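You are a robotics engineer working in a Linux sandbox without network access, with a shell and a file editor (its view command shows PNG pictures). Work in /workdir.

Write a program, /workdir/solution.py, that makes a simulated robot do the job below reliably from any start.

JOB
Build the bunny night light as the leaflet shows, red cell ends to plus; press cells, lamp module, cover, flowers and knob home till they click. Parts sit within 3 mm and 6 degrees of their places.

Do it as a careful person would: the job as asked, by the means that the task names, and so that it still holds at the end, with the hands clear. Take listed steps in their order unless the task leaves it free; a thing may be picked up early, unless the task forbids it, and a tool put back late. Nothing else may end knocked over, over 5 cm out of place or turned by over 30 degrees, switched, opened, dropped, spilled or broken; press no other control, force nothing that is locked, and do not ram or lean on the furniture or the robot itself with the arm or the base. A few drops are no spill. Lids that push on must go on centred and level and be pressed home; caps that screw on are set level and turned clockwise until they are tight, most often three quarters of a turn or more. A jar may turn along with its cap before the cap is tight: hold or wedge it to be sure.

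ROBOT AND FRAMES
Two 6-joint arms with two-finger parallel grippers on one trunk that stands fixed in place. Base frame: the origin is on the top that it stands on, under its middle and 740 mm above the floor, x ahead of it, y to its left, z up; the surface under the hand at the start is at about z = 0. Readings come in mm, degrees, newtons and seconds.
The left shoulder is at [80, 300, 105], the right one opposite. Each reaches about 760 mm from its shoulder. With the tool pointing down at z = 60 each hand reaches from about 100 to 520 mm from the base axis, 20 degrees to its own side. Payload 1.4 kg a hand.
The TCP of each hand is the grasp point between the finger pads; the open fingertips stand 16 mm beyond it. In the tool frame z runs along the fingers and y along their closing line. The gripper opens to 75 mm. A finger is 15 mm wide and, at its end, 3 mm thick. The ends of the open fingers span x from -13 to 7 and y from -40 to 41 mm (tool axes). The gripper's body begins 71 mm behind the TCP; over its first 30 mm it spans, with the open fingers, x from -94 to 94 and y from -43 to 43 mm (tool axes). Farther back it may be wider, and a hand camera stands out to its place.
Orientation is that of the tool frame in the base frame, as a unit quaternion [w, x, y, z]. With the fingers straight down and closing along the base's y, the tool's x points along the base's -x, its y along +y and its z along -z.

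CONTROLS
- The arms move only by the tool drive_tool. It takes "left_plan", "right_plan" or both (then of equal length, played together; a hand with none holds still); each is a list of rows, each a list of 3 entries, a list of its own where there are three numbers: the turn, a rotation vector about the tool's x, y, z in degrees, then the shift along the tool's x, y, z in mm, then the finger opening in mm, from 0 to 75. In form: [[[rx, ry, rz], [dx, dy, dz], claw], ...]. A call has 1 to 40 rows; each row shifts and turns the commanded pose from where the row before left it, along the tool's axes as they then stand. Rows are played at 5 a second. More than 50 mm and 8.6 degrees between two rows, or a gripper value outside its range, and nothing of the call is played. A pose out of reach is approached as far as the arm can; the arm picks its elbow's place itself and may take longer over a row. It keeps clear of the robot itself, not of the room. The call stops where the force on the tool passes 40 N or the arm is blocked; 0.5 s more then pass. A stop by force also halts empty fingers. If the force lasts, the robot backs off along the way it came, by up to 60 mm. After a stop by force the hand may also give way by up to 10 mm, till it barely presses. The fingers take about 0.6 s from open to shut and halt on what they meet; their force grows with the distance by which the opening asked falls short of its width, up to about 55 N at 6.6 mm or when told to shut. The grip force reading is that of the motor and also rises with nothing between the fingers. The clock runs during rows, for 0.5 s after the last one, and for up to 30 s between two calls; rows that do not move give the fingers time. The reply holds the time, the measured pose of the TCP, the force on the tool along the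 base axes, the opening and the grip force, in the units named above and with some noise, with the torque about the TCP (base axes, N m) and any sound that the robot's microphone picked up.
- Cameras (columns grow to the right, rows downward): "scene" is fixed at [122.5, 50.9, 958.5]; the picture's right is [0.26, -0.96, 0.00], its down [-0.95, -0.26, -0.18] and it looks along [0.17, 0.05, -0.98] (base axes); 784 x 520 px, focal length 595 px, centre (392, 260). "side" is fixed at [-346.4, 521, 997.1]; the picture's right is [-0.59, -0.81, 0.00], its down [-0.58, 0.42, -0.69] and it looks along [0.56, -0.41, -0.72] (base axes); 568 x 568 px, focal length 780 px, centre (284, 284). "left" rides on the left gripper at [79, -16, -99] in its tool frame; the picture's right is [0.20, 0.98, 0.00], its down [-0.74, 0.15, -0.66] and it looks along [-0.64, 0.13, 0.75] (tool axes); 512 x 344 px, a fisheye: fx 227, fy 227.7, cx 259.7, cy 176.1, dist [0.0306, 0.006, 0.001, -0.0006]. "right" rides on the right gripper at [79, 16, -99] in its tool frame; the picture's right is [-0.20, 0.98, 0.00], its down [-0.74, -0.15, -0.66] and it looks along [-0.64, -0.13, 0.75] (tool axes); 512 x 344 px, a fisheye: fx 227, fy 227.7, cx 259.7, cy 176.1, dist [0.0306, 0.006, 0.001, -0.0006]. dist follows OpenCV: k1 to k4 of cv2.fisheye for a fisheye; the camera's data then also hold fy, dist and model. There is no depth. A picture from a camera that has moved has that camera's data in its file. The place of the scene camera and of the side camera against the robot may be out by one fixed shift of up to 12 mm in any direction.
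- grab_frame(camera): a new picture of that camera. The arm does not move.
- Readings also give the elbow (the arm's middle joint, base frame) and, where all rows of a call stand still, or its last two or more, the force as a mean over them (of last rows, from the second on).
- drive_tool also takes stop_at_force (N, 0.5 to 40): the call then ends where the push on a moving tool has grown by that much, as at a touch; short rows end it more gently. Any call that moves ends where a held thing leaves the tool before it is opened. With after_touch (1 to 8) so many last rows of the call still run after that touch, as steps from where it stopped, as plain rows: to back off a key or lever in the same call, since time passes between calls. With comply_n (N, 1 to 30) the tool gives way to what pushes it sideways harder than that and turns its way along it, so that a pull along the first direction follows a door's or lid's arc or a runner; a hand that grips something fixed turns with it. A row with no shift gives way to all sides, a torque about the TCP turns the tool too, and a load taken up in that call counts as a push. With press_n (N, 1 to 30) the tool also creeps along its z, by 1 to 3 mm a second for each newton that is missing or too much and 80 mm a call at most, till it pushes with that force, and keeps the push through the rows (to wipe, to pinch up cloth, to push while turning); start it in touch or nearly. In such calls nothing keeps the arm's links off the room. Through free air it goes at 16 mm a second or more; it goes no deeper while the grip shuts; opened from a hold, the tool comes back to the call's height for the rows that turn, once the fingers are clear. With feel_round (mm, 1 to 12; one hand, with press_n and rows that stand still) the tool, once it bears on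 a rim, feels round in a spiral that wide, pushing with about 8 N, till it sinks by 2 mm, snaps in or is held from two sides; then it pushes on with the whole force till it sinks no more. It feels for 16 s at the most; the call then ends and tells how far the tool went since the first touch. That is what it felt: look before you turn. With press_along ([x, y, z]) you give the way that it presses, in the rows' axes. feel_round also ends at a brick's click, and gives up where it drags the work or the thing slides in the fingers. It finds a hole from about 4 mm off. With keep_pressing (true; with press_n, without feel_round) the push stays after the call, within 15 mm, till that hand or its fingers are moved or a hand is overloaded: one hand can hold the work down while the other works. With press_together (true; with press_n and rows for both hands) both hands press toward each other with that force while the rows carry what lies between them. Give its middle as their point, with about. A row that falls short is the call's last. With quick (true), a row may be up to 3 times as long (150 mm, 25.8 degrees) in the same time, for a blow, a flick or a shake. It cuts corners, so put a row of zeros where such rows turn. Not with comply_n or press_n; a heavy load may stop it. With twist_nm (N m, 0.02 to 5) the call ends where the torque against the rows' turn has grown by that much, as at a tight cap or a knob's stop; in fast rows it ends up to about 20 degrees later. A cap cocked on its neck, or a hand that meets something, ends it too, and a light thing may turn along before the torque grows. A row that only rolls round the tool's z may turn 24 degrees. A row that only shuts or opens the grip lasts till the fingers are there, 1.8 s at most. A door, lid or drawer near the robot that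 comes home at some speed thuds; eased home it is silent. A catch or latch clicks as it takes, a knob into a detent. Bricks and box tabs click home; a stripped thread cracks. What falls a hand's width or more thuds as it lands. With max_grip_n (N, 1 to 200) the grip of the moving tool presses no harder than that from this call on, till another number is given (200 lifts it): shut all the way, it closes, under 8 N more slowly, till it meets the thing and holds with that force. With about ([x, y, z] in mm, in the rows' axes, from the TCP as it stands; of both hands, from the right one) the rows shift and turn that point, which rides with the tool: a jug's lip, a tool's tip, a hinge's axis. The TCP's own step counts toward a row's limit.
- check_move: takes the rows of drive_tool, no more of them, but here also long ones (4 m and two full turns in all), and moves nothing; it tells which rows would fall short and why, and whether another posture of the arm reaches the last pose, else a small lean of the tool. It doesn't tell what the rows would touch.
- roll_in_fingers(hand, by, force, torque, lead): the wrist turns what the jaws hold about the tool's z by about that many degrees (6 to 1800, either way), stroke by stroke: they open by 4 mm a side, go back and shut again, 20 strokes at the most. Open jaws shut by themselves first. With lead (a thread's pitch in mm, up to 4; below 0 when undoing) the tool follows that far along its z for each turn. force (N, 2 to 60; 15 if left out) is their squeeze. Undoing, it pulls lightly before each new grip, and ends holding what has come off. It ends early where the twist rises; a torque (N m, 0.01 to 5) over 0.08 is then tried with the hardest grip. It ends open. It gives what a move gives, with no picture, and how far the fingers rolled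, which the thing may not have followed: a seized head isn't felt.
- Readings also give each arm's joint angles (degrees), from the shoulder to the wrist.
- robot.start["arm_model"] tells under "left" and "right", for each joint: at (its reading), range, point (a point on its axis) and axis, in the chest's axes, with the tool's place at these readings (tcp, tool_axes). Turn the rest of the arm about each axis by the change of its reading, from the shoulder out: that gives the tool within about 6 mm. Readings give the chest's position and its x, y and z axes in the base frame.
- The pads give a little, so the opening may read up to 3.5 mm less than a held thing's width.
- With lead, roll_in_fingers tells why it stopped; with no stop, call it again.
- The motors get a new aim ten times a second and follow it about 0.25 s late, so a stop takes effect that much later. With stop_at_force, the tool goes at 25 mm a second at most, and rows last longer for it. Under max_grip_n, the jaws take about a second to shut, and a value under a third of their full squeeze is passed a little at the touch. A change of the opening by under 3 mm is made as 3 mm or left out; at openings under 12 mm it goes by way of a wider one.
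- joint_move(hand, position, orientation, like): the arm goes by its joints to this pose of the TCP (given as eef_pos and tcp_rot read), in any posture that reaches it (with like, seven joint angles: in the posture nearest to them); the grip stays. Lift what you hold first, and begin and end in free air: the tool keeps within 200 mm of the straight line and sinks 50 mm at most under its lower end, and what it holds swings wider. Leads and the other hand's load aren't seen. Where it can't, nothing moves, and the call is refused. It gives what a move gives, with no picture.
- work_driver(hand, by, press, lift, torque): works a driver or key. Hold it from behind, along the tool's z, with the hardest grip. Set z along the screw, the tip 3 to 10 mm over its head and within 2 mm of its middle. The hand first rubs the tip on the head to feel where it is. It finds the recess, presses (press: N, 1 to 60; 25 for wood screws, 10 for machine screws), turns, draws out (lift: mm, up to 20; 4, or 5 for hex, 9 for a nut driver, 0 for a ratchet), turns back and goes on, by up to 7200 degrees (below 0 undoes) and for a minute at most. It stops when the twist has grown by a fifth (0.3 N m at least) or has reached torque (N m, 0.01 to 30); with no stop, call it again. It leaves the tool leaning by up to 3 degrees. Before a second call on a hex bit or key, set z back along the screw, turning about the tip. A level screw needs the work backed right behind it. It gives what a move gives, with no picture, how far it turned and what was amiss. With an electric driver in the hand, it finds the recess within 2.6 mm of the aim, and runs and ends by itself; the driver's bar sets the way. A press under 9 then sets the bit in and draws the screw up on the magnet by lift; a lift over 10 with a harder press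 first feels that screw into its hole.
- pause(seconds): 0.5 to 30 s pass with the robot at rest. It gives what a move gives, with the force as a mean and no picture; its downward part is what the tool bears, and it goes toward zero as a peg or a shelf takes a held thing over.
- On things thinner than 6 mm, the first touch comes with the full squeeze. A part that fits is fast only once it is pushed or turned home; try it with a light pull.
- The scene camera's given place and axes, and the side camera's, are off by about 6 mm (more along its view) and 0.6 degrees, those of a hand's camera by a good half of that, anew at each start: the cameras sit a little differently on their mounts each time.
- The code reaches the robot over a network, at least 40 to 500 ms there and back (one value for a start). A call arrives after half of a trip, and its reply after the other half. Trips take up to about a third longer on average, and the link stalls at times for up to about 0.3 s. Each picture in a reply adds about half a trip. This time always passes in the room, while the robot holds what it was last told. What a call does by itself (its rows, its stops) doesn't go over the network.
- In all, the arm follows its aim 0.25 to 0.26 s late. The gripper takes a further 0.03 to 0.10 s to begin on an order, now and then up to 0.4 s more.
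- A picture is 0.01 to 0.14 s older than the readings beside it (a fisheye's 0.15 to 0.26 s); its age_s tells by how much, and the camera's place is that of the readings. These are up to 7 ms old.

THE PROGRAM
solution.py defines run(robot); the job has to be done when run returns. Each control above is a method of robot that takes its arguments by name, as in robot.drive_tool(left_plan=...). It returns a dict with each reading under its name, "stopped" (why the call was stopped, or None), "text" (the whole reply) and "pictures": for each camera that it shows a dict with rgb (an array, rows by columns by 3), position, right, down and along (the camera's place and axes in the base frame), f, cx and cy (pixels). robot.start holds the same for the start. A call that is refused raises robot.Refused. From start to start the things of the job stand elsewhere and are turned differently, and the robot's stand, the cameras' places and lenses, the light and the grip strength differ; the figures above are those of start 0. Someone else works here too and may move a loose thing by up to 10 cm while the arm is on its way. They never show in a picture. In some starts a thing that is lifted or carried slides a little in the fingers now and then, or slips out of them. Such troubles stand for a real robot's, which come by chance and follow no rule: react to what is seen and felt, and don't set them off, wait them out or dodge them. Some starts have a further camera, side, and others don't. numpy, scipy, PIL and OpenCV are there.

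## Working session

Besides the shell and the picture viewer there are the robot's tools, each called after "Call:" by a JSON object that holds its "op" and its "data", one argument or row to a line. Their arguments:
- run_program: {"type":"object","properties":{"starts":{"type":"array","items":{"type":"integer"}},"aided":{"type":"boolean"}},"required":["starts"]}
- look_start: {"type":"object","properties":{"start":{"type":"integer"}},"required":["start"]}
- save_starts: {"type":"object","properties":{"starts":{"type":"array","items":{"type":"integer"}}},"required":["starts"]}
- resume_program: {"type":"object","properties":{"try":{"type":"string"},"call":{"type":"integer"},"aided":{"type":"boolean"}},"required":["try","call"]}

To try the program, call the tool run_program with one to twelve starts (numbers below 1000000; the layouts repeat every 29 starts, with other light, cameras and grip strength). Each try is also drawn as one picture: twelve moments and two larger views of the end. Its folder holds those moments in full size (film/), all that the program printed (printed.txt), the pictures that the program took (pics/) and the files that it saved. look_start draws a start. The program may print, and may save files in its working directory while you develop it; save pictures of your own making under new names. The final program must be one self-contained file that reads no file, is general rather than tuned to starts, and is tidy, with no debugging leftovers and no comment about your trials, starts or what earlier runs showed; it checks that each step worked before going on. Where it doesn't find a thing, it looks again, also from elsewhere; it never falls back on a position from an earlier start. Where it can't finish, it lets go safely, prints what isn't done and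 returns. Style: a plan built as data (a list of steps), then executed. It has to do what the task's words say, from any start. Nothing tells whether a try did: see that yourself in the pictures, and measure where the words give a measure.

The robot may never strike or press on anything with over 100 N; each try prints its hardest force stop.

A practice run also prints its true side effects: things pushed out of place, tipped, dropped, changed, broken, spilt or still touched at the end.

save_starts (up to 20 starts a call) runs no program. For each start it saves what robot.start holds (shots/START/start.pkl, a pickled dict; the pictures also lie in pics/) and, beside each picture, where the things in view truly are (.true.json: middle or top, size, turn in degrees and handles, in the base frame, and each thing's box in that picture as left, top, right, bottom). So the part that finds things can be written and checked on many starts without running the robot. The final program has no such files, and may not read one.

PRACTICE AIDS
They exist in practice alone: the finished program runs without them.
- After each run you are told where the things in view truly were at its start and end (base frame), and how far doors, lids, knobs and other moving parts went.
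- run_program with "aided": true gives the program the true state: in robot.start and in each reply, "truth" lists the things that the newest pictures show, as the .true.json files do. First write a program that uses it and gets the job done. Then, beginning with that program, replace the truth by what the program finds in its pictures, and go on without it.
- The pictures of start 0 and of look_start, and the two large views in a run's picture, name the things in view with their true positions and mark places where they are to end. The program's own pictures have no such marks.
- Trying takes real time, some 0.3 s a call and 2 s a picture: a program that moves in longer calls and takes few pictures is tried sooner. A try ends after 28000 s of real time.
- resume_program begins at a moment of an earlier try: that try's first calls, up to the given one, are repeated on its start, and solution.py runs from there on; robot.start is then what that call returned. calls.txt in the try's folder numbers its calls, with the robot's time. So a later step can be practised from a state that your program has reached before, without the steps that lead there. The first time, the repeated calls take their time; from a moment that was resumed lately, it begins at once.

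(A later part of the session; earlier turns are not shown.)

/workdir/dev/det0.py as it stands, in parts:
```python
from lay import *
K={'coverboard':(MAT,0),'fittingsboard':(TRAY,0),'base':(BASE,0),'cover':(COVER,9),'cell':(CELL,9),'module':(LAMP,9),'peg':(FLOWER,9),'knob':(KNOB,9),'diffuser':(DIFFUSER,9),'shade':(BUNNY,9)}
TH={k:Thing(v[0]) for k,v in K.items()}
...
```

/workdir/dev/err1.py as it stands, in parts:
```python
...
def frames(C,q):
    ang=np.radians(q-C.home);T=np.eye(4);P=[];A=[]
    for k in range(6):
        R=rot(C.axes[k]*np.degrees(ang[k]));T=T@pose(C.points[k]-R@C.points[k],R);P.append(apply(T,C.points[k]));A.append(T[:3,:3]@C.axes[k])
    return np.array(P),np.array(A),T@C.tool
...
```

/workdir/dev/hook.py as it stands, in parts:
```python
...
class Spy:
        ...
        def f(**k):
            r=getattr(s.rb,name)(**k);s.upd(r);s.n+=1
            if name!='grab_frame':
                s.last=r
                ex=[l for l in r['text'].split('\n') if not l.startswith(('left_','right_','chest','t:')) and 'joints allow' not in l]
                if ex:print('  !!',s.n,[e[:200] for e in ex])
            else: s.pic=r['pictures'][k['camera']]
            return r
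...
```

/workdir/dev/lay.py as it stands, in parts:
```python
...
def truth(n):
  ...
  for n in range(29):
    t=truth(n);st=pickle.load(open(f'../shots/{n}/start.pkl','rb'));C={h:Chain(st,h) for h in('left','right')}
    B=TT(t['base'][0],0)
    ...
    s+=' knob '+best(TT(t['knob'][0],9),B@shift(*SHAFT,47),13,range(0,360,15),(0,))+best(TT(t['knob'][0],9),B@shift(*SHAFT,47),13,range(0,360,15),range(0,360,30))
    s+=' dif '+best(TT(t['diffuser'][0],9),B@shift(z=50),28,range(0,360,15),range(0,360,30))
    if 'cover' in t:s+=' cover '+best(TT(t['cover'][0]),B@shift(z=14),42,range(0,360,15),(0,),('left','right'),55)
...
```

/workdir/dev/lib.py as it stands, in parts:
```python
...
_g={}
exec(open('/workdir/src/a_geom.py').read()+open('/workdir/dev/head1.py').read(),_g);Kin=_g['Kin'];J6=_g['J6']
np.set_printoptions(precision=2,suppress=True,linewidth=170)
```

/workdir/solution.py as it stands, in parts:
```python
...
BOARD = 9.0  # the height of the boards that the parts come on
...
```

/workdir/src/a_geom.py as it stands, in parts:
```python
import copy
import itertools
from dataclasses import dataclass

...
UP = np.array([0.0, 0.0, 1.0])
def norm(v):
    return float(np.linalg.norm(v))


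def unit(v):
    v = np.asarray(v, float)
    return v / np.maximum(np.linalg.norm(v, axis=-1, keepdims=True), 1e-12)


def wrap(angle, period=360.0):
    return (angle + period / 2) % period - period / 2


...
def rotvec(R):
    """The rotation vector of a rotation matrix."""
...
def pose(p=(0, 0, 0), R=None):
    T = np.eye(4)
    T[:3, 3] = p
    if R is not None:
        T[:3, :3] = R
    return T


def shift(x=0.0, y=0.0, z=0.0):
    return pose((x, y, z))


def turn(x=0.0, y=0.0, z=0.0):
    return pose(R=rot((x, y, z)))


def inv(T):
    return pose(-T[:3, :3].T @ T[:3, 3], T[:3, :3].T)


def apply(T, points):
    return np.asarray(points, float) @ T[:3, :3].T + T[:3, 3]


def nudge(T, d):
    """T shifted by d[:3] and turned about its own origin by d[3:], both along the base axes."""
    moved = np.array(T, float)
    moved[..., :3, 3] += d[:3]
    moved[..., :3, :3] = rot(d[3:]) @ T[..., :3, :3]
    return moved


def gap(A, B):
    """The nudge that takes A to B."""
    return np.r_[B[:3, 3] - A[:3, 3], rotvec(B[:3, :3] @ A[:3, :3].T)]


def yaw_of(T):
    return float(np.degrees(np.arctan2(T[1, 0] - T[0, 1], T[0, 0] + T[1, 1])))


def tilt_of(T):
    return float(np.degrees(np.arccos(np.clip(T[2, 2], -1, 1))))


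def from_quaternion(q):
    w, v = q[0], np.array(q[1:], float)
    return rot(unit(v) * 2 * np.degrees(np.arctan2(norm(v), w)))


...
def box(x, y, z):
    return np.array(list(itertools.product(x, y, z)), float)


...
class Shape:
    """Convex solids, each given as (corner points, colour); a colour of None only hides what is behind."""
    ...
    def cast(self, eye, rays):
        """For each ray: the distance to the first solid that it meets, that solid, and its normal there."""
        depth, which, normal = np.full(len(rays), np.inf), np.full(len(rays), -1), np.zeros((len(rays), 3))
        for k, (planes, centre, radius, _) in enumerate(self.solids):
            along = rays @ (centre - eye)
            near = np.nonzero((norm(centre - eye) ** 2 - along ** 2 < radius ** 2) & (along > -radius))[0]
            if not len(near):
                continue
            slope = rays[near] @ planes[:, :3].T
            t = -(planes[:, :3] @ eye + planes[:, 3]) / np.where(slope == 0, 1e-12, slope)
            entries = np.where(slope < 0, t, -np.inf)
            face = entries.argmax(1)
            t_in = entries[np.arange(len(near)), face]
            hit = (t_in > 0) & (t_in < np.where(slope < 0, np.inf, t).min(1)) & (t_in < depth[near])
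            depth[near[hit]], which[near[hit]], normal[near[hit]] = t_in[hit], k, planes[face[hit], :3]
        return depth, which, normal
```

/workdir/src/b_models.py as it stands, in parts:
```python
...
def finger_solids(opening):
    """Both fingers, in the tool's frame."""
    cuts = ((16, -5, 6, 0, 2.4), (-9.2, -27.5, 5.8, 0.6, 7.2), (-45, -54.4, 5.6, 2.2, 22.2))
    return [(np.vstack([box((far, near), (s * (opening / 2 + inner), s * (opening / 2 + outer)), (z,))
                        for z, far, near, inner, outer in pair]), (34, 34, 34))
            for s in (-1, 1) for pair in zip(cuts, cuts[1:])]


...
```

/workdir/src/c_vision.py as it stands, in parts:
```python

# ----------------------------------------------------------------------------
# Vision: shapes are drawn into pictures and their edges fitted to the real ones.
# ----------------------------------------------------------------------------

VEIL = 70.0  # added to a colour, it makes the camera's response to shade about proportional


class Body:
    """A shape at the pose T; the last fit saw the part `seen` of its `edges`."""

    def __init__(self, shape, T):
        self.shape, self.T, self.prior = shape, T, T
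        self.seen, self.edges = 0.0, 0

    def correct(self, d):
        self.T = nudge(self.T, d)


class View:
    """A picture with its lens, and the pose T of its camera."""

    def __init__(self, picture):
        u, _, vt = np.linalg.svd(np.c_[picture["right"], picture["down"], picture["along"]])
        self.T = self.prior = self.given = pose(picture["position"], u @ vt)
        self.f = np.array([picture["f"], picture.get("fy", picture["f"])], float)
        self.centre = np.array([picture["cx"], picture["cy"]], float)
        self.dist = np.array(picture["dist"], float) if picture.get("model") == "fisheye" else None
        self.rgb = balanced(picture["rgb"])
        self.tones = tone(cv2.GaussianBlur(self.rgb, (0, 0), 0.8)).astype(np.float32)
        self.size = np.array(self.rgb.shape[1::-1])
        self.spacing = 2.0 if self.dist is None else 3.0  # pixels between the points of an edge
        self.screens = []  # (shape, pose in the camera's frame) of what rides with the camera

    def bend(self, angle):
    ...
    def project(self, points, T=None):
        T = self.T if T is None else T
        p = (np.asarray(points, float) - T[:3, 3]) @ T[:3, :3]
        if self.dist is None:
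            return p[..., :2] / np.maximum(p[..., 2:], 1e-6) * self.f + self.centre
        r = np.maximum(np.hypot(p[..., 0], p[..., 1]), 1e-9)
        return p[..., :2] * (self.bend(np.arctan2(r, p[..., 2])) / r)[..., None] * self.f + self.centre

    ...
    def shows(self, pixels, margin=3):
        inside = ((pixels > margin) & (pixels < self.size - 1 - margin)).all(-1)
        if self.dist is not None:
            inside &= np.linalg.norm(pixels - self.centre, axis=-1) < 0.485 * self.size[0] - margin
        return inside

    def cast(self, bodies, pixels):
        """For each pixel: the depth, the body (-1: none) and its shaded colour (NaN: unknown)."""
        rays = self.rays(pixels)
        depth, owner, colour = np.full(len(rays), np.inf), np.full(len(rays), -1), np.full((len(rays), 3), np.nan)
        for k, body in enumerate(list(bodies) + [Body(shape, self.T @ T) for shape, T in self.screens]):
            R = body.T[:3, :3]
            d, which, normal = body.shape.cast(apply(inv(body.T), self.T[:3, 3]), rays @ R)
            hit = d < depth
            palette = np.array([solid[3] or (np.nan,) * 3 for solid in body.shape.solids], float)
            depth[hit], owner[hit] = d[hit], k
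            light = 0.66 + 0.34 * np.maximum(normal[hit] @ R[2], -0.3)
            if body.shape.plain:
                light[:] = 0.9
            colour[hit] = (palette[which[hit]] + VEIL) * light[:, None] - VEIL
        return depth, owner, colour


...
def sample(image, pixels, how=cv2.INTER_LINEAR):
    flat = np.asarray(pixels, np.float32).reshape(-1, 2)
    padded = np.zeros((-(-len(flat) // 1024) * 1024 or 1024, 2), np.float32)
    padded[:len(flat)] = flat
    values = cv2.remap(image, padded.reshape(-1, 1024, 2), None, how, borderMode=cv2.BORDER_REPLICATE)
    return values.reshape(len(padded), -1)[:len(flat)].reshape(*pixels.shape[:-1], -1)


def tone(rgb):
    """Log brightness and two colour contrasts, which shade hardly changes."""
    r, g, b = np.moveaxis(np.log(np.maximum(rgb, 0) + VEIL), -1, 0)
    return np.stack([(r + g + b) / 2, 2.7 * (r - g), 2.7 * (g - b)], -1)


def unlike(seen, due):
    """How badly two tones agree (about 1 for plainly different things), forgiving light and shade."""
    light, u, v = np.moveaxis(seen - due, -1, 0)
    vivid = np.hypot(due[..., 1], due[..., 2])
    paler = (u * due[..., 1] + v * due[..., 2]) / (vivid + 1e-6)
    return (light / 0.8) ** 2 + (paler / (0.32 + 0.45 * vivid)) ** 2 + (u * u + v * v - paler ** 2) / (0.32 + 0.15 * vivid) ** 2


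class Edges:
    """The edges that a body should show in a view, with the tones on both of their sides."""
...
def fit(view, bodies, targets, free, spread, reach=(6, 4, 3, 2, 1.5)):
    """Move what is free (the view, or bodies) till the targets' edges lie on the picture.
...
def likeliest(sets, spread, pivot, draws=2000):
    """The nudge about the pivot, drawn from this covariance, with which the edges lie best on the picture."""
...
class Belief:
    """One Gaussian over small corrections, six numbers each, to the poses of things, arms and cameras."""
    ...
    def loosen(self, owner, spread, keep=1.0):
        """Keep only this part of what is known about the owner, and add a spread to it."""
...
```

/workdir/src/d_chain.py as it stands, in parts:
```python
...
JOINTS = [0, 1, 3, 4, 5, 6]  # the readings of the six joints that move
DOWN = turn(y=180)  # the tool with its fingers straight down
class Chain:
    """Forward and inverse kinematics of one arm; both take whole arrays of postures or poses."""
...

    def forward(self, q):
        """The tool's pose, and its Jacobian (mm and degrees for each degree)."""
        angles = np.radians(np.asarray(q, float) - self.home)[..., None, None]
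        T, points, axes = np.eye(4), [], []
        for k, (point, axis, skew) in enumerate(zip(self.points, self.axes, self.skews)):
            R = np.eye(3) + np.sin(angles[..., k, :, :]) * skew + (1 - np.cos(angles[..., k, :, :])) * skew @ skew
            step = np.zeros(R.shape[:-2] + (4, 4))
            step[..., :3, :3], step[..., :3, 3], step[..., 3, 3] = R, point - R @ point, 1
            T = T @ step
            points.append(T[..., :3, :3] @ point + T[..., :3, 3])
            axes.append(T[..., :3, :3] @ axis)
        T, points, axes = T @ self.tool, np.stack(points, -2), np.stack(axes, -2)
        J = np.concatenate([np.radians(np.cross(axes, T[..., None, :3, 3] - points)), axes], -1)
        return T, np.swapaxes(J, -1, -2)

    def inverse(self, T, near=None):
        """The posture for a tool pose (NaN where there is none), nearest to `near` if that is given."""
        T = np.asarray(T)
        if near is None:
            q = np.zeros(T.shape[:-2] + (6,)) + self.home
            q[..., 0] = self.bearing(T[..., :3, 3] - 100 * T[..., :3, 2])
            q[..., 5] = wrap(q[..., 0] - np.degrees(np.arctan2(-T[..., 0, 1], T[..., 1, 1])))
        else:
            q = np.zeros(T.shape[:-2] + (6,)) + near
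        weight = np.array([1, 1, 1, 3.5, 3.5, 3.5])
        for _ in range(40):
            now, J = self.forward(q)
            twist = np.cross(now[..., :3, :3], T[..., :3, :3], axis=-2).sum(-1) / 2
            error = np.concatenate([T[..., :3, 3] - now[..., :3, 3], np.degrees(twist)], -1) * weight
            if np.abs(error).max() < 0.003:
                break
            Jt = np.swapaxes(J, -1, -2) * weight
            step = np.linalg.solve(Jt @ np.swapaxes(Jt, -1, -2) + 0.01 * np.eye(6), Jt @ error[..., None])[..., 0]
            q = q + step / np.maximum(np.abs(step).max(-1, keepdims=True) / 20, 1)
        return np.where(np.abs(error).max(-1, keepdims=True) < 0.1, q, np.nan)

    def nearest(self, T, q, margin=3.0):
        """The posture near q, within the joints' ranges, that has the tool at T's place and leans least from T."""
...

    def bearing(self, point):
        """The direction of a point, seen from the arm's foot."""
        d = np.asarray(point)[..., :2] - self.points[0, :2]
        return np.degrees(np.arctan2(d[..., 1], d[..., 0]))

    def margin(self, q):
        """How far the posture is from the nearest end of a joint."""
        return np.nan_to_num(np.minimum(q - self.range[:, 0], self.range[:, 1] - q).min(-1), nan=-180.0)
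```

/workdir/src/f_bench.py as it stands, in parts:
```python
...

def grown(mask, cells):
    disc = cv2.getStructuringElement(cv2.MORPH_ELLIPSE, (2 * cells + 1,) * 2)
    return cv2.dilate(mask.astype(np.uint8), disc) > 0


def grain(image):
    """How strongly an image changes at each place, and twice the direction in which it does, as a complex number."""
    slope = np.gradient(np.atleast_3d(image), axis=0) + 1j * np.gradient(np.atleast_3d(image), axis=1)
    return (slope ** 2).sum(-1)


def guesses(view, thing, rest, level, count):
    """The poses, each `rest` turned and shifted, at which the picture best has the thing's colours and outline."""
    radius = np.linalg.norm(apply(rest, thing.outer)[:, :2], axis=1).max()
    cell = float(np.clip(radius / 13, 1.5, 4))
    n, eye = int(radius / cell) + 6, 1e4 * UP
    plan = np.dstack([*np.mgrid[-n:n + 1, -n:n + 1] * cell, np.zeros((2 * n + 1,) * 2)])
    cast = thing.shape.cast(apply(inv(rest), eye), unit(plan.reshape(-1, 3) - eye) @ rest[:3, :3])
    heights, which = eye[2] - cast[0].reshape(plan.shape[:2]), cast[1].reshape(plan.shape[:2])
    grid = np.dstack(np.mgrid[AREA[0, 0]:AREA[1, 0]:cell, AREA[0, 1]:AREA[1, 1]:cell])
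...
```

```bash
cd /workdir && python - <<'EOF'
p='src/a_geom.py';s=open(p).read()
s=s.replace('''        return depth, which, normal
''','''        return depth, which, normal

    def from_above(self, T, places):
        """With the shape at T: the height of its top over each place (-inf beside it), and the solid there."""
        eye = T[:3, 3] + 1e5 * UP
        rays = unit(np.c_[places.reshape(-1, 2), np.zeros(places.size // 2)] - eye)
        depth, which, _ = self.cast(apply(inv(T), eye), rays @ T[:3, :3])
        return (eye[2] + depth * rays[:, 2]).reshape(places.shape[:-1]), which.reshape(places.shape[:-1])
''')
s=s.replace('''def apply(T, points):
    return np.asarray(points, float) @ T[:3, :3].T + T[:3, 3]
''','''def apply(T, points):
    if T.ndim > 2:
        return points @ np.swapaxes(T[..., :3, :3], -1, -2) + T[..., None, :3, 3]
    return np.asarray(points, float) @ T[:3, :3].T + T[:3, 3]
''')
s=s.replace('''def yaw_of(T):''','''def lever(offset):
    """The matrix that turns a nudge about one point into the same nudge about a point this far from it."""
    matrix = np.eye(6)
    matrix[:3, 3:] = np.radians(np.cross(np.eye(3), offset)).T
    return matrix


def yaw_of(T):''')
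open(p,'w').write(s)

p='src/d_chain.py';s=open(p).read()
s=s.replace('''    def forward(self, q):
        """The tool's pose, and its Jacobian (mm and degrees for each degree)."""
''','''    def frames(self, q):
        """The tool's pose, a point on each joint's axis, and these axes."""
''')
s=s.replace('''        T, points, axes = T @ self.tool, np.stack(points, -2), np.stack(axes, -2)
''','''        return T @ self.tool, np.stack(points, -2), np.stack(axes, -2)

    def forward(self, q):
        """The tool's pose, and its Jacobian (mm and degrees for each degree)."""
        T, points, axes = self.frames(q)
''')
a=s.index("    def inverse(");b=s.index("        weight = np.array([1, 1, 1, 3.5")
s=s[:a]+'''    def roughly(self, T):
        """A first guess at the posture for a tool pose."""
        q = np.zeros(T.shape[:-2] + (6,)) + self.home
        wrist = T[..., :2, 3] - 100 * T[..., :2, 2] - self.points[0, :2]
        q[..., 0] = np.degrees(np.arctan2(wrist[..., 1], wrist[..., 0]))
        q[..., 5] = wrap(q[..., 0] - np.degrees(np.arctan2(-T[..., 0, 1], T[..., 1, 1])))
        return q

    def inverse(self, T, q):
        """The posture near q for a tool pose; NaN where there is none."""
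'''+s[b:]
s=s.replace("for _ in range(40):\n            now, J = self.forward(q)\n            twist","for _ in range(24):\n            now, J = self.forward(q)\n            twist")
a=s.index("    def bearing(");b=s.index("    def margin(")
s=s[:a]+s[b:]
open(p,'w').write(s)

p='src/c_vision.py';s=open(p).read()
s=s.replace('''        self.screens = []  # (shape, pose in the camera's frame) of what rides with the camera
''','''        self.screens = []  # (shape, pose in the camera's frame) of what stands in the way
        self.terms = {}  # how the camera's pose follows from the belief
''')
s=s.replace('''        self.shape, self.T, self.prior = shape, T, T
        self.seen, self.edges = 0.0, 0
''','''        self.shape, self.T, self.prior = shape, T, T
        self.seen, self.edges = 0.0, 0

    @property
    def sighted(self):
        return self.edges >= 12 and self.seen > 0.42

    @property
    def merit(self):
        return self.seen * (self.seen * self.edges) ** 0.2
''')
open(p,'w').write(s)
EOF
cat > src/e_arm.py <<'EOF'


# ----------------------------------------------------------------------------
# Arms. Poses given to and by an arm are true ones; postures are as the motors read them.
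# ----------------------------------------------------------------------------

class Setback(Exception):
    """A step did not work out this time."""


class Offsets:
    """Six numbers by which readings are off."""

    def __init__(self, belief, spread):
        self.value = np.zeros(6)
        belief.loosen(self, spread)

    def correct(self, d):
        self.value = self.value + d


class Arm:
    SLACK = np.array([0.3, 0.85, -0.65, 0.5, 0.4, 0.4])  # degrees by which friction lets each joint lag
    SHAKE = np.outer([1.6, -1.45, 1.3, -1.15, 1.0, -0.85, 0.7, -0.5, 0.0], SLACK)  # a dying shake
    STIFFNESS = np.array([1.4, 1.4, 1.4, 0.175, 0.175, 0.175])  # N m for each degree of lag
    DRIFT = np.array([0.8, 0.8, 1.3, 0.25, 0.25, 0.2])  # the part of the tool's error that changes with the posture

    def __init__(self, robot, side, belief):
        self.robot, self.side, self.belief = robot, side, belief
        self.chain = Chain(robot.start, side)
        self.offsets = Offsets(belief, [0.4, 0.45, 0.3, 3.0, 1.8, 2.6])
        self.sag, self.drift = Offsets(belief, [1.5, 1.5, 1.2, 0.3, 0.35, 0.3]), Offsets(belief, self.DRIFT)
        self.sag.correct([0, 0, 0, 0, -0.8, 0])
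        self.start_slopes = self.chain.forward(self.chain.home)[1] * np.c_[[1, 1, 1, 0, 0, 0]]
        self.q, self.clicks = self.chain.home, 0
        self.load, self.grip = None, None  # the thing that it holds, and that thing's pose in the tool's frame
        self.note(robot.start)
        self.aim, self.opening = self.read, self.width
        self.mount, self.calibrated = inv(self.read) @ View(robot.start["pictures"][side]).T, False

    def hear(self, reply):
        self.clicks += any(sound in reply["text"] for sound in ("snap", "click"))

    def note(self, reply):
        """Take in the readings of a reply."""
        before = self.q
        self.read = pose(reply[self.side + "_eef_pos"], from_quaternion(reply[self.side + "_tcp_rot"]))
        self.q = self.chain.nearest(self.read, np.array(reply[self.side + "_joint angles"])[JOINTS], -5)
        self.width = reply[self.side + "_opening"]
        self.hear(reply)
        keep = np.exp(-(np.abs(self.q - before).max() + 0.3) / 40)
        self.drift.value = self.drift.value * keep
        self.belief.loosen(self.drift, self.DRIFT * np.sqrt(1 - keep ** 2), keep)

    @property
    def bias(self):
        """The tool's error beside the joints' offsets; the readings are zeroed in the starting posture."""
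        return self.sag.value + self.drift.value - self.start_slopes @ self.offsets.value

    def pose_at(self, q):
        return nudge(self.chain.forward(q + self.offsets.value)[0], self.bias)

    @property
    def T(self):
        return self.pose_at(self.q)

    def exact(self, T, near=None):
        """The postures for these tool poses, whatever the joints' ranges."""
        near = self.chain.roughly(T) if near is None else near
        return self.chain.inverse(nudge(T, -self.bias), near + self.offsets.value) - self.offsets.value

    def posture(self, T, near=None):
        """The posture that brings the tool to T, or as near to it as the joints allow."""
        q = self.exact(T, near)
        if self.chain.margin(q) < 3:
            q = self.chain.roughly(T) if near is None else near
            for _ in range(3):
                q = self.chain.nearest(nudge(self.chain.forward(q)[0], gap(self.pose_at(q), T)), q)
        return q

    def hull(self):
        """Rough solids of the whole arm."""
        T, joints, _ = self.chain.frames(self.q)
        cube = box((-42, 42), (-42, 42), (-42, 42))
        ends = [joints[0] * (1, 1, 0), *joints[1:4], apply(T, (0, 0, -110))]
        return [np.vstack([a + cube, b + cube]) for a, b in zip(ends, ends[1:])] + [
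            apply(T, points) for points in (box((-94, 100), (-65, 65), (-70, -130)), box((-50, 6), (-60, 60), (16, -70)))]

    def view(self, picture=None):
        """A picture of the hand camera, with the fingers screened off."""
        if picture is None:
            reply = self.robot.grab_frame(camera=self.side)
            self.hear(reply)
            picture = reply["pictures"][self.side]
        if not self.calibrated and not self.load:
            self.find_fingers(picture)
        view = View(picture)
        view.T = view.prior = self.T @ self.mount
        hand = [points for points, _ in finger_solids(self.width)] + [box((-70, 6), (-65, 65), (-45, -100))]
        view.screens = [(Shape([(points, None) for points in hand]), inv(self.mount))]
        T, J = self.chain.forward(self.q + self.offsets.value)
        to_lens = lever(T[:3, :3] @ self.mount[:3, 3])
        view.terms = {self.offsets: to_lens @ (J - self.start_slopes), self.sag: to_lens, self.drift: to_lens}
        self.belief.loosen(self.drift, [0.2, 0.2, 0.2, 0.08, 0.08, 0.08])
        return view

    def find_fingers(self, picture):
        """Work out from the empty fingers in a picture how the camera sits on the hand."""
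        view, fingers = View(picture), Body(Shape(finger_solids(self.width), plain=True), DOWN)
        view.T = view.prior = DOWN @ self.mount
        spread = np.diag([4.5, 3.0, 4.5, 0.3, 0.3, 0.3]) ** 2
        view.T = nudge(view.T, -likeliest([Edges(view, fingers, [fingers])], spread, view.T[:3, 3]))
        fit(view, [fingers], [fingers], [view], spread, (3, 2, 1.5))
        if fingers.seen > 0.5:
            self.mount, self.calibrated = inv(DOWN) @ view.T, True

    def drive(self, rows, **options):
        """Play rows; raises a Setback where they were cut short, or the load was lost."""
        reply = self.robot.drive_tool(**{self.side + "_plan": rows}, **options)
        self.note(reply)
        if reply["stopped"] or "out of reach" in reply["text"]:
            self.aim = self.read
        if self.load and not self.opening and ("left the tool" in reply["text"] or self.width < 5):
            name, self.load = self.load.name, None
            raise Setback("the %s slipped out of the fingers" % name)
        if self.aim is self.read:
            raise Setback("the %s arm fell short (%s)" % (self.side, reply["stopped"] or "out of reach"))

    def play(self, postures, step=40.0):
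        """Command these postures, one after another, in rows of at most `step` mm."""
        poses, last = [self.aim], self.chain.nearest(self.aim, self.q, -5)
        for q in postures:
            d = gap(poses[-1], self.chain.forward(q)[0])
            n = int(max(norm(d[:3]) / step, norm(d[3:]) / 7)) + 1
            poses += list(self.chain.forward(np.linspace(last, q, n + 1)[1:])[0])
            last = q
        for k in range(0, len(poses) - 1, 40):
            moves = [inv(a) @ b for a, b in zip(poses[k:k + 40], poses[k + 1:])]
            self.aim = poses[k + len(moves)]
            self.drive([[rotvec(D).tolist(), D[:3, 3].tolist(), float(self.opening)] for D in moves])

    def fingers(self, opening, **options):
        self.opening = opening
        self.drive([[[0, 0, 0], [0, 0, 0], float(opening)]] * 2, **options)

    def line(self, T, step=12.0):
        """Postures along the straight way from the tool's present pose to T."""
        start, way = self.T, [self.q]
        d = gap(start, T)
        n = int(max(norm(d[:3]) / step, norm(d[3:]) / 5)) + 1
        for k in range(n):
            way.append(self.posture(nudge(start, d * (k + 1) / n), way[-1]))
        return way[1:]

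    def trembling(self, postures):
        """The same way with a tremble on it, which keeps friction from pulling the tool aside."""
        return [q + (-1) ** k * 1.1 * self.SLACK for k, q in enumerate(postures)]

    def settle(self, T, within, tries=3, way=None):
        """Come to rest at T in free air: a dying shake leaves each joint in the middle of its slack."""
        way, q = self.line(T) if way is None else way, self.posture(T, self.q)
        for _ in range(tries):
            self.play(way + list(q + self.SHAKE))
            way, self.aim = [], nudge(self.aim, 0.5 * gap(self.aim, self.read))
            if norm(gap(self.pose_at(q), self.T)[:3] * (1, 1, 0.4)) < within:
                break

    def pushing(self, T, force):
        """The posture to command so that the soft joints, with the tool held at T, push down with this force."""
        q = self.posture(T, self.q)
        J = self.chain.forward(q + self.offsets.value)[1]
        return q - np.degrees(J[2]) * force / 1000 / self.STIFFNESS

    def lowest(self, T):
        """The height of the lowest point of the hand and its load, with the tool at T."""
        points = np.vstack([box((-5, 6), (-40, 40), (16,)), box((-94, 100), (-65, 65), (-71,))])
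        if self.load:
            points = np.vstack([points, apply(self.grip, self.load.outer)])
        return apply(T, points)[:, 2].min()

    def raised(self, q, height):
        """The posture straight above q that has the hand and its load above this height."""
        for _ in range(2):
            T = self.pose_at(q)
            if self.lowest(T) < height - 1:
                q = self.posture(shift(z=height - self.lowest(T)) @ T, q)
        return q
EOF
python - <<'EOF'
p='/workdir/src/f_bench.py';s=open(p).read()
head='''

# ----------------------------------------------------------------------------
# Finding things: their look from above is swept over the picture of the table.
# ----------------------------------------------------------------------------

AREA = np.array([[-60.0, -560.0], [620.0, 560.0]])  # the corners of the part of the table that matters


class Thing(Body):
    def __init__(self, kind):
        super().__init__(None, np.eye(4))
        self.kind, self.name, self.solids = kind, kind.name, []
        self.add(kind.solids, np.eye(4))

    def add(self, solids, T):
        """Make these solids, at the pose T in its own frame, a part of the thing."""
        self.solids = self.solids + [(apply(T, points), colour) for points, colour in solids]
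        self.shape = Shape(self.solids, self.kind.plain)
        self.outer = self.shape.points[ConvexHull(self.shape.points).vertices]
        self.middle = (self.outer.min(0) + self.outer.max(0)) / 2
        self.radius = np.linalg.norm(self.outer - self.middle, axis=1).max()

    def covers(self, places, margin=0.0):
        """Whether these places lie under the thing."""
        sides = ConvexHull(apply(self.T, self.outer)[:, :2]).equations
        return (places[..., :2] @ sides[:, :2].T + sides[:, 2]).max(-1) < margin


'''
a=s.index("def grown");b=s.index("def guesses")
s=head+s[a:b]+'''def guesses(view, thing, rest, level, vacant, count):
    """The poses, each `rest` turned and shifted to a vacant place, that best show the thing's colours and outline."""
    radius = np.linalg.norm(apply(rest, thing.outer)[:, :2], axis=1).max()
    cell = float(np.clip(radius / 13, 1.5, 4))
    n = int(radius / cell) + 6
    heights, which = thing.shape.from_above(rest, np.dstack(np.mgrid[-n:n + 1, -n:n + 1] * cell))
    grid = np.dstack(np.mgrid[60:AREA[1, 0]:cell, AREA[0, 1]:AREA[1, 1]:cell])
    tones = cv2.GaussianBlur(view.tones, (0, 0), max(0.3, 0.3 * cell * view.f[0] / view.T[2, 3]))

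    def at_height_of(mask):
        pixels = view.project(np.dstack([grid, np.full(grid.shape[:2], level + np.median(heights[mask]))]))
        return sample(tones, pixels), view.shows(pixels) & (sample(view.screened, pixels / 4)[..., 0] < 0.5)

    def swept(image, kernel, yaw):
        kernel = cv2.warpAffine(np.float32(kernel), cv2.getRotationMatrix2D((n, n), yaw, 1), kernel.shape)
        return cv2.filter2D(np.float32(image), -1, kernel, borderType=cv2.BORDER_CONSTANT)

    layers = []
    for colour in sorted({solid[3] for solid in thing.shape.solids}):
        mask = np.isin(which, [k for k, solid in enumerate(thing.shape.solids) if solid[3] == colour])
        if mask.sum() >= 6:
            seen, shown = at_height_of(mask)
            around = grown(mask, 4) & ~grown(mask, 1)
            like = np.exp(-3 * unlike(seen, tone(np.array(colour, float)))) * shown
            layers.append((like, mask / mask.sum() - 0.5 * around / around.sum(), mask.sum() ** 0.25))
    seen, shown = at_height_of(grown(which < 0, 1) & (which >= 0))
    edges, rim = grain(seen) * shown, grain(cv2.GaussianBlur(np.float32(which >= 0), (0, 0), 0.8))
    edges, rim = edges / (np.abs(edges) + 0.04 ** 2), rim / np.abs(rim).sum()

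    period = thing.kind.period if tilt_of(rest) < 1 else 360
    yaws = np.linspace(0, period, int(period * np.radians(radius / cell) / 3) + 1, endpoint=False)
    scores = []
    for yaw in yaws:
        turned = rim * np.exp(2j * np.radians(yaw))
        outline = swept(edges.real, turned.real, yaw) + swept(edges.imag, turned.imag, yaw)
        colours = sum(w * np.log(np.maximum(swept(like, kernel, yaw), 0) + 0.03) for like, kernel, w in layers)
        scores.append(np.exp(colours / sum(w for _, _, w in layers)) * (np.maximum(outline, 0) + 0.1))
    scores, found = np.array(scores) * vacant(grid), []
    for _ in range(count):
        k, i, j = np.unravel_index(scores.argmax(), scores.shape)
        found.append((shift(*grid[i, j], level) @ turn(z=yaws[k]) @ rest, scores[k, i, j]))
        alike = np.abs(wrap(yaws - yaws[k], period or 360)) < 40
        scores[alike] *= np.linalg.norm(grid - grid[i, j], axis=-1) > 0.7 * radius
    return found


# ----------------------------------------------------------------------------
# The bench: where everything stands, kept up to date from the pictures.
# ----------------------------------------------------------------------------

SAME = np.eye(6)
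FLAT = np.array([3.0, 3.0, 0.15, 0.1, 0.1, 7.0])  # the doubt about a thing that has been spotted on level ground
ASKEW = np.array([4.0, 4.0, 3.0, 8.0, 8.0, 8.0])  # and about one that may lean


class Bench:
    def __init__(self, robot):
        self.robot, self.belief, self.standing = robot, Belief(), []
        self.arms = {side: Arm(robot, side, self.belief) for side in ("left", "right")}
        self.cameras = {name: Offsets(self.belief, [9, 9, 10, 0.5, 0.5, 0.5])
                        for name in ("scene", "side") if name in robot.start["pictures"]}
        for side, arm in self.arms.items():
            arm.find_fingers(robot.start["pictures"][side])

    def stand(self, thing, T, spread):
        """From now on the thing stands at T, give or take this spread."""
        thing.T = T
        self.belief.loosen(thing, spread, keep=0)
        if thing not in self.standing:
            self.standing.append(thing)

    def all(self, kind):
        return [thing for thing in self.standing if thing.kind is kind]

    def levels(self, places):
        """The height of the table or board at each place."""
        boards = self.all(MAT) + self.all(TRAY)
        return BOARD * np.any([board.covers(places) for board in boards] + [np.zeros(places.shape[:-1], bool)], 0)

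    def overview(self, camera):
        """Take a picture with a fixed camera, and update that camera and the things in view from it."""
        view = View(self.robot.grab_frame(camera=camera)["pictures"][camera])
        view.T = view.prior = nudge(view.T, self.cameras[camera].value)
        view.screens = [(Shape([(points, None) for points in arm.hull()]), inv(view.T)) for arm in self.arms.values()]
        view.terms = {self.cameras[camera]: SAME}
        self.register(view)
        return view

    def look(self, arm):
        """Take a picture with the hand's camera, and update the arm, its grip and the things in view from it."""
        view = arm.view()
        if arm.load:
            self.check_grip(arm, view)
            view.screens.append((Shape([(points, None) for points, _ in arm.load.solids]), inv(arm.mount) @ arm.grip))
        self.register(view)
        return view

    def check_grip(self, arm, view):
        """See whether the load has slid or turned between the pads."""
        part, axes, outcomes = arm.load, np.kron(np.eye(2), arm.T[:3, :3]), []
        part.prior = arm.T @ arm.grip
        from_pads = lever(part.prior[:3, :3] @ -np.array(part.kind.pinch, float)) @ axes
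        for spread, favour in (([0.5, 0.2, 0.4, 0.3, 0.5, 0.5], 1.15), ([3.0, 0.3, 3.0, 0.7, 6.0, 3.0], 1.0)):
            spread, part.T = from_pads @ np.diag(spread) ** 2 @ from_pads.T, part.prior
            edges = Edges(view, part, [part], view.spacing)
            if len(edges.points) >= 12:
                part.T = nudge(part.T, likeliest([edges], spread, part.T[:3, 3], 1000))
                fit(view, [part], [part], [part], spread, (2, 1.5, 1.5))
                outcomes += [(part.merit * favour, part.T)] * part.sighted
        if outcomes:
            T = max(outcomes, key=lambda outcome: outcome[0])[1]
            if np.linalg.norm(apply(T, part.outer) - apply(part.prior, part.outer), axis=1).mean() > 0.7:
                arm.grip = inv(arm.T) @ T

    def register(self, view):
        """Fit the camera and all that stands in its view to the picture, and learn from that."""
        for thing in self.standing:
            thing.prior, thing.seen, thing.edges = thing.T, 0.0, 0
            self.belief.loosen(thing, [0.1, 0.1, 0.01, 0.003, 0.003, 0.05])
        sets = [Edges(view, thing, self.standing, 2 * view.spacing) for thing in self.standing]
        sets = sorted((e for e in sets if len(e.points) >= 6), key=lambda e: -len(e.points))
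        if not sets:
            return
        shown, eye = [e.body for e in sets], view.T[:3, 3]
        spread = self.belief.spread(self.belief.link([view.terms] + [{thing: SAME} for thing in shown]))
        relative = np.c_[-SAME, lever(eye - shown[0].T[:3, 3])]
        doubt = 2 * relative @ spread[:12, :12] @ relative.T + np.diag([1.5, 1.5, 1.0, 0.2, 0.2, 0.2]) ** 2
        view.T = nudge(view.T, -likeliest(sets, doubt, eye, int(np.clip(25 * np.trace(doubt[:3, :3]), 500, 5000))))
        fit(view, self.standing, shown, [view] + shown, spread, (4, 3, 2))
        for thing in shown:
            if not thing.sighted:
                thing.T = thing.prior
        self.learn(view, [thing for thing in shown if thing.sighted])

    def learn(self, view, things):
        """Finish the fit of the camera and these things, and take it into the belief."""
        if not things:
            view.T = view.prior
            return
        link = self.belief.link([view.terms] + [{thing: SAME} for thing in things])
        information = fit(view, self.standing, things, [view] + things, self.belief.spread(link), (2, 1.5))
        change = np.concatenate([gap(x.prior, x.T) for x in [view] + things])
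        for thing in things:
            thing.T = thing.prior
        self.belief.learn(link, change, information)
        for x in [view] + self.standing:
            x.prior = x.T

    def footings(self, view, thing, T):
        """The ways in which a thing that was spotted at T may stand there, as (pose, spread, favour)."""
        if thing.kind in (MAT, TRAY):
            return [(T, FLAT, 1.0)]
        levels, sight = np.unique(self.levels(apply(T, thing.outer))), apply(T, thing.middle) - view.T[:3, 3]
        ways = [(level, FLAT if tilt_of(T) < 1 else ASKEW, 1.0) for level in levels]
        if len(levels) > 1:
            ways.append((levels.mean(), ASKEW, 0.93))
        low = apply(T, thing.outer)[:, 2].min()
        return [(pose(sight / sight[2] * (level - low)) @ T, spread, favour) for level, spread, favour in ways]

    def tryout(self, view, thing, T, spread):
        """Fit the thing, which is about at T, to the picture; gives the pose that the camera has in that fit."""
        bodies = [other for other in self.standing if other is not thing] + [thing]
        joint = np.zeros((12, 12))
        joint[:6, :6] = self.belief.spread(self.belief.link([view.terms]))
        about_middle = lever(T[:3, :3] @ -thing.middle)
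        joint[6:, 6:] = about_middle @ np.diag(spread) ** 2 @ about_middle.T
        thing.T, thing.prior, thing.seen, thing.edges = T, T, 0.0, 0
        edges = Edges(view, thing, bodies, view.spacing)
        if len(edges.points) >= 12:
            thing.T = nudge(T, likeliest([edges], joint[6:, 6:], T[:3, 3], 1500))
            fit(view, bodies, [thing], [view, thing], joint, (3, 2, 1.5))
        camera, view.T = view.T, view.prior
        return camera

    def find(self, thing, view, rests=(np.eye(4),)):
        """Search the whole picture for the thing, and stand it where it is; tells whether it was there."""
        board = thing.kind in (MAT, TRAY)
        others = [other for other in self.standing if other is not thing and (other.kind in (MAT, TRAY)) == board]
        spotted = [guess for rest in rests for guess in guesses(
            view, thing, rest, 0 if board else BOARD / 2,
            lambda grid: ~np.any([other.covers(grid, 4) for other in others] + [grid[..., 0] < 0], 0), 4)]
        spotted.sort(key=lambda guess: -guess[1])
        before, outcomes = thing.T, []
        for T, score in spotted[:5]:
            if score < max(0.03, 0.6 * spotted[0][1]) and outcomes or score < 0.02:
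                break
            for start, spread, favour in self.footings(view, thing, T):
                camera = self.tryout(view, thing, start, spread)
                if thing.sighted and thing.seen > 0.5:
                    outcomes.append((thing.merit * favour * score ** 0.3, start, spread, thing.T, camera))
        if not outcomes:
            thing.T, thing.seen = before, 0.0
            return False
        _, start, spread, T, view.T = max(outcomes, key=lambda outcome: outcome[0])
        self.stand(thing, start, spread * (8, 8, 1, 1, 1, 2))
        thing.prior, thing.T = start, T
        self.learn(view, [thing])
        return True
'''
open(p,'w').write(s)
p='/workdir/src/c_vision.py';s=open(p).read()
s=s.replace('''    def cast(self, bodies, pixels):''','''    @functools.cached_property
    def screened(self):
        """An image of a quarter of the size: 1 where something stands in the way."""
        pixels = np.dstack(np.meshgrid(*(np.arange(0, n, 4) for n in self.size)))
        return np.float32(self.cast([], pixels.reshape(-1, 2))[1] >= 0).reshape(pixels.shape[:2])

    def cast(self, bodies, pixels):''')
open(p,'w').write(s)
p='/workdir/src/a_geom.py';s=open(p).read()
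s=s.replace("import itertools\n","import functools\nimport itertools\n")
open(p,'w').write(s)
EOF
cd dev && cat > det1.py <<'EOF'
from lay import *
K={'fittingsboard':TRAY,'coverboard':MAT,'base':BASE,'cover':COVER,'cell':CELL,'module':LAMP,'peg':FLOWER,'diffuser':DIFFUSER,'knob':KNOB,'shade':BUNNY}
class Fake:
    def __init__(s,st):s.start=st
    def grab_frame(s,camera):return dict(pictures=s.start['pictures'],text='')
GT=pickle.load(open('scn.pkl','rb'))
for n in map(int,sys.argv[1:]) if sys.argv[1:] else range(29):
    st=pickle.load(open(f'../shots/{n}/start.pkl','rb'));t=truth(n);b=Bench(Fake(st));t0=time.time();v=b.overview('scene');s=f'{n:2d}';found=[]
    for k,kind in K.items():
        for x in t[k]:
            th=Thing(kind);found.append((k,th,b.find(th,v),th.seen))
    off=np.array(t['fittingsboard'][0]['centre'][:2])-found[0][1].T[:2,3];Rz=wrap(t['fittingsboard'][0]['yaw']-yaw_of(found[0][1].T),180)
    for k,th,ok,seen in found:
        if not ok:s+=f' {k[:4]}:NONE';continue
        c=apply(th.T,th.middle*(0,0,1))[:2]+off;x=min(t[k],key=lambda x:norm(c-x['centre'][:2]));e=norm(c-x['centre'][:2]);y=wrap(yaw_of(th.T)-x['yaw'],th.kind.period) if th.kind.period else 0
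        if e>7 or abs(y)>5 or abs(tilt_of(th.T)-x['tilt'])>3 or seen<.6:s+=f" {k[:4]}:e{e:.0f} y{y:.0f} t{tilt_of(th.T):.0f}/{x['tilt']} s{seen:.2f}"
    print(s,f'({time.time()-t0:.0f}s)',flush=True)
EOF
(python det1.py $(seq 0 14) > /tmp/a.txt 2>&1 & python det1.py $(seq 15 28) > /tmp/b.txt 2>&1; wait; cat /tmp/a.txt /tmp/b.txt)
```

```text
 0 (9s)
 1 shad:e7 y-1 t0/0 s0.81 (10s)
 2 (10s)
 3 (10s)
 4 cove:NONE (10s)
 5 knob:e314 y0 t0/0 s0.58 (9s)
 6 shad:e3 y12 t0/11 s0.73 (10s)
 7 (9s)
 8 knob:e141 y0 t4/0 s0.50 shad:NONE (9s)
 9 cove:e36 y89 t0/0 s0.55 (9s)
10 cove:NONE (8s)
11 cove:NONE (8s)
12 shad:NONE (8s)
13 peg:NONE diff:e420 y0 t7/0 s0.70 shad:e3 y169 t0/97 s0.46 (8s)
14 knob:e354 y0 t8/0 s0.58 (9s)
15 (10s)
16 (10s)
17 peg:e1 y7 t0/0 s0.85 peg:e1 y-10 t0/0 s0.86 knob:e340 y0 t0/0 s0.75 (10s)
18 (10s)
19 cove:NONE knob:e2 y0 t0/0 s0.55 (9s)
20 cove:NONE peg:e1 y9 t0/0 s0.88 peg:e1 y8 t0/0 s0.88 (9s)
21 cove:NONE cove:e5 y-1 t0/5 s0.83 knob:e104 y0 t0/0 s0.68 shad:NONE (9s)
22 shad:NONE (9s)
23 peg:NONE (9s)
24 peg:e1 y7 t0/0 s0.86 knob:e364 y0 t0/0 s0.79 (9s)
25 (8s)
26 knob:e103 y0 t0/0 s0.60 (8s)
27 peg:NONE peg:NONE diff:e568 y0 t0/0 s0.83 (8s)
28 shad:e2 y-7 t14/20 s0.68 (9s)
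```

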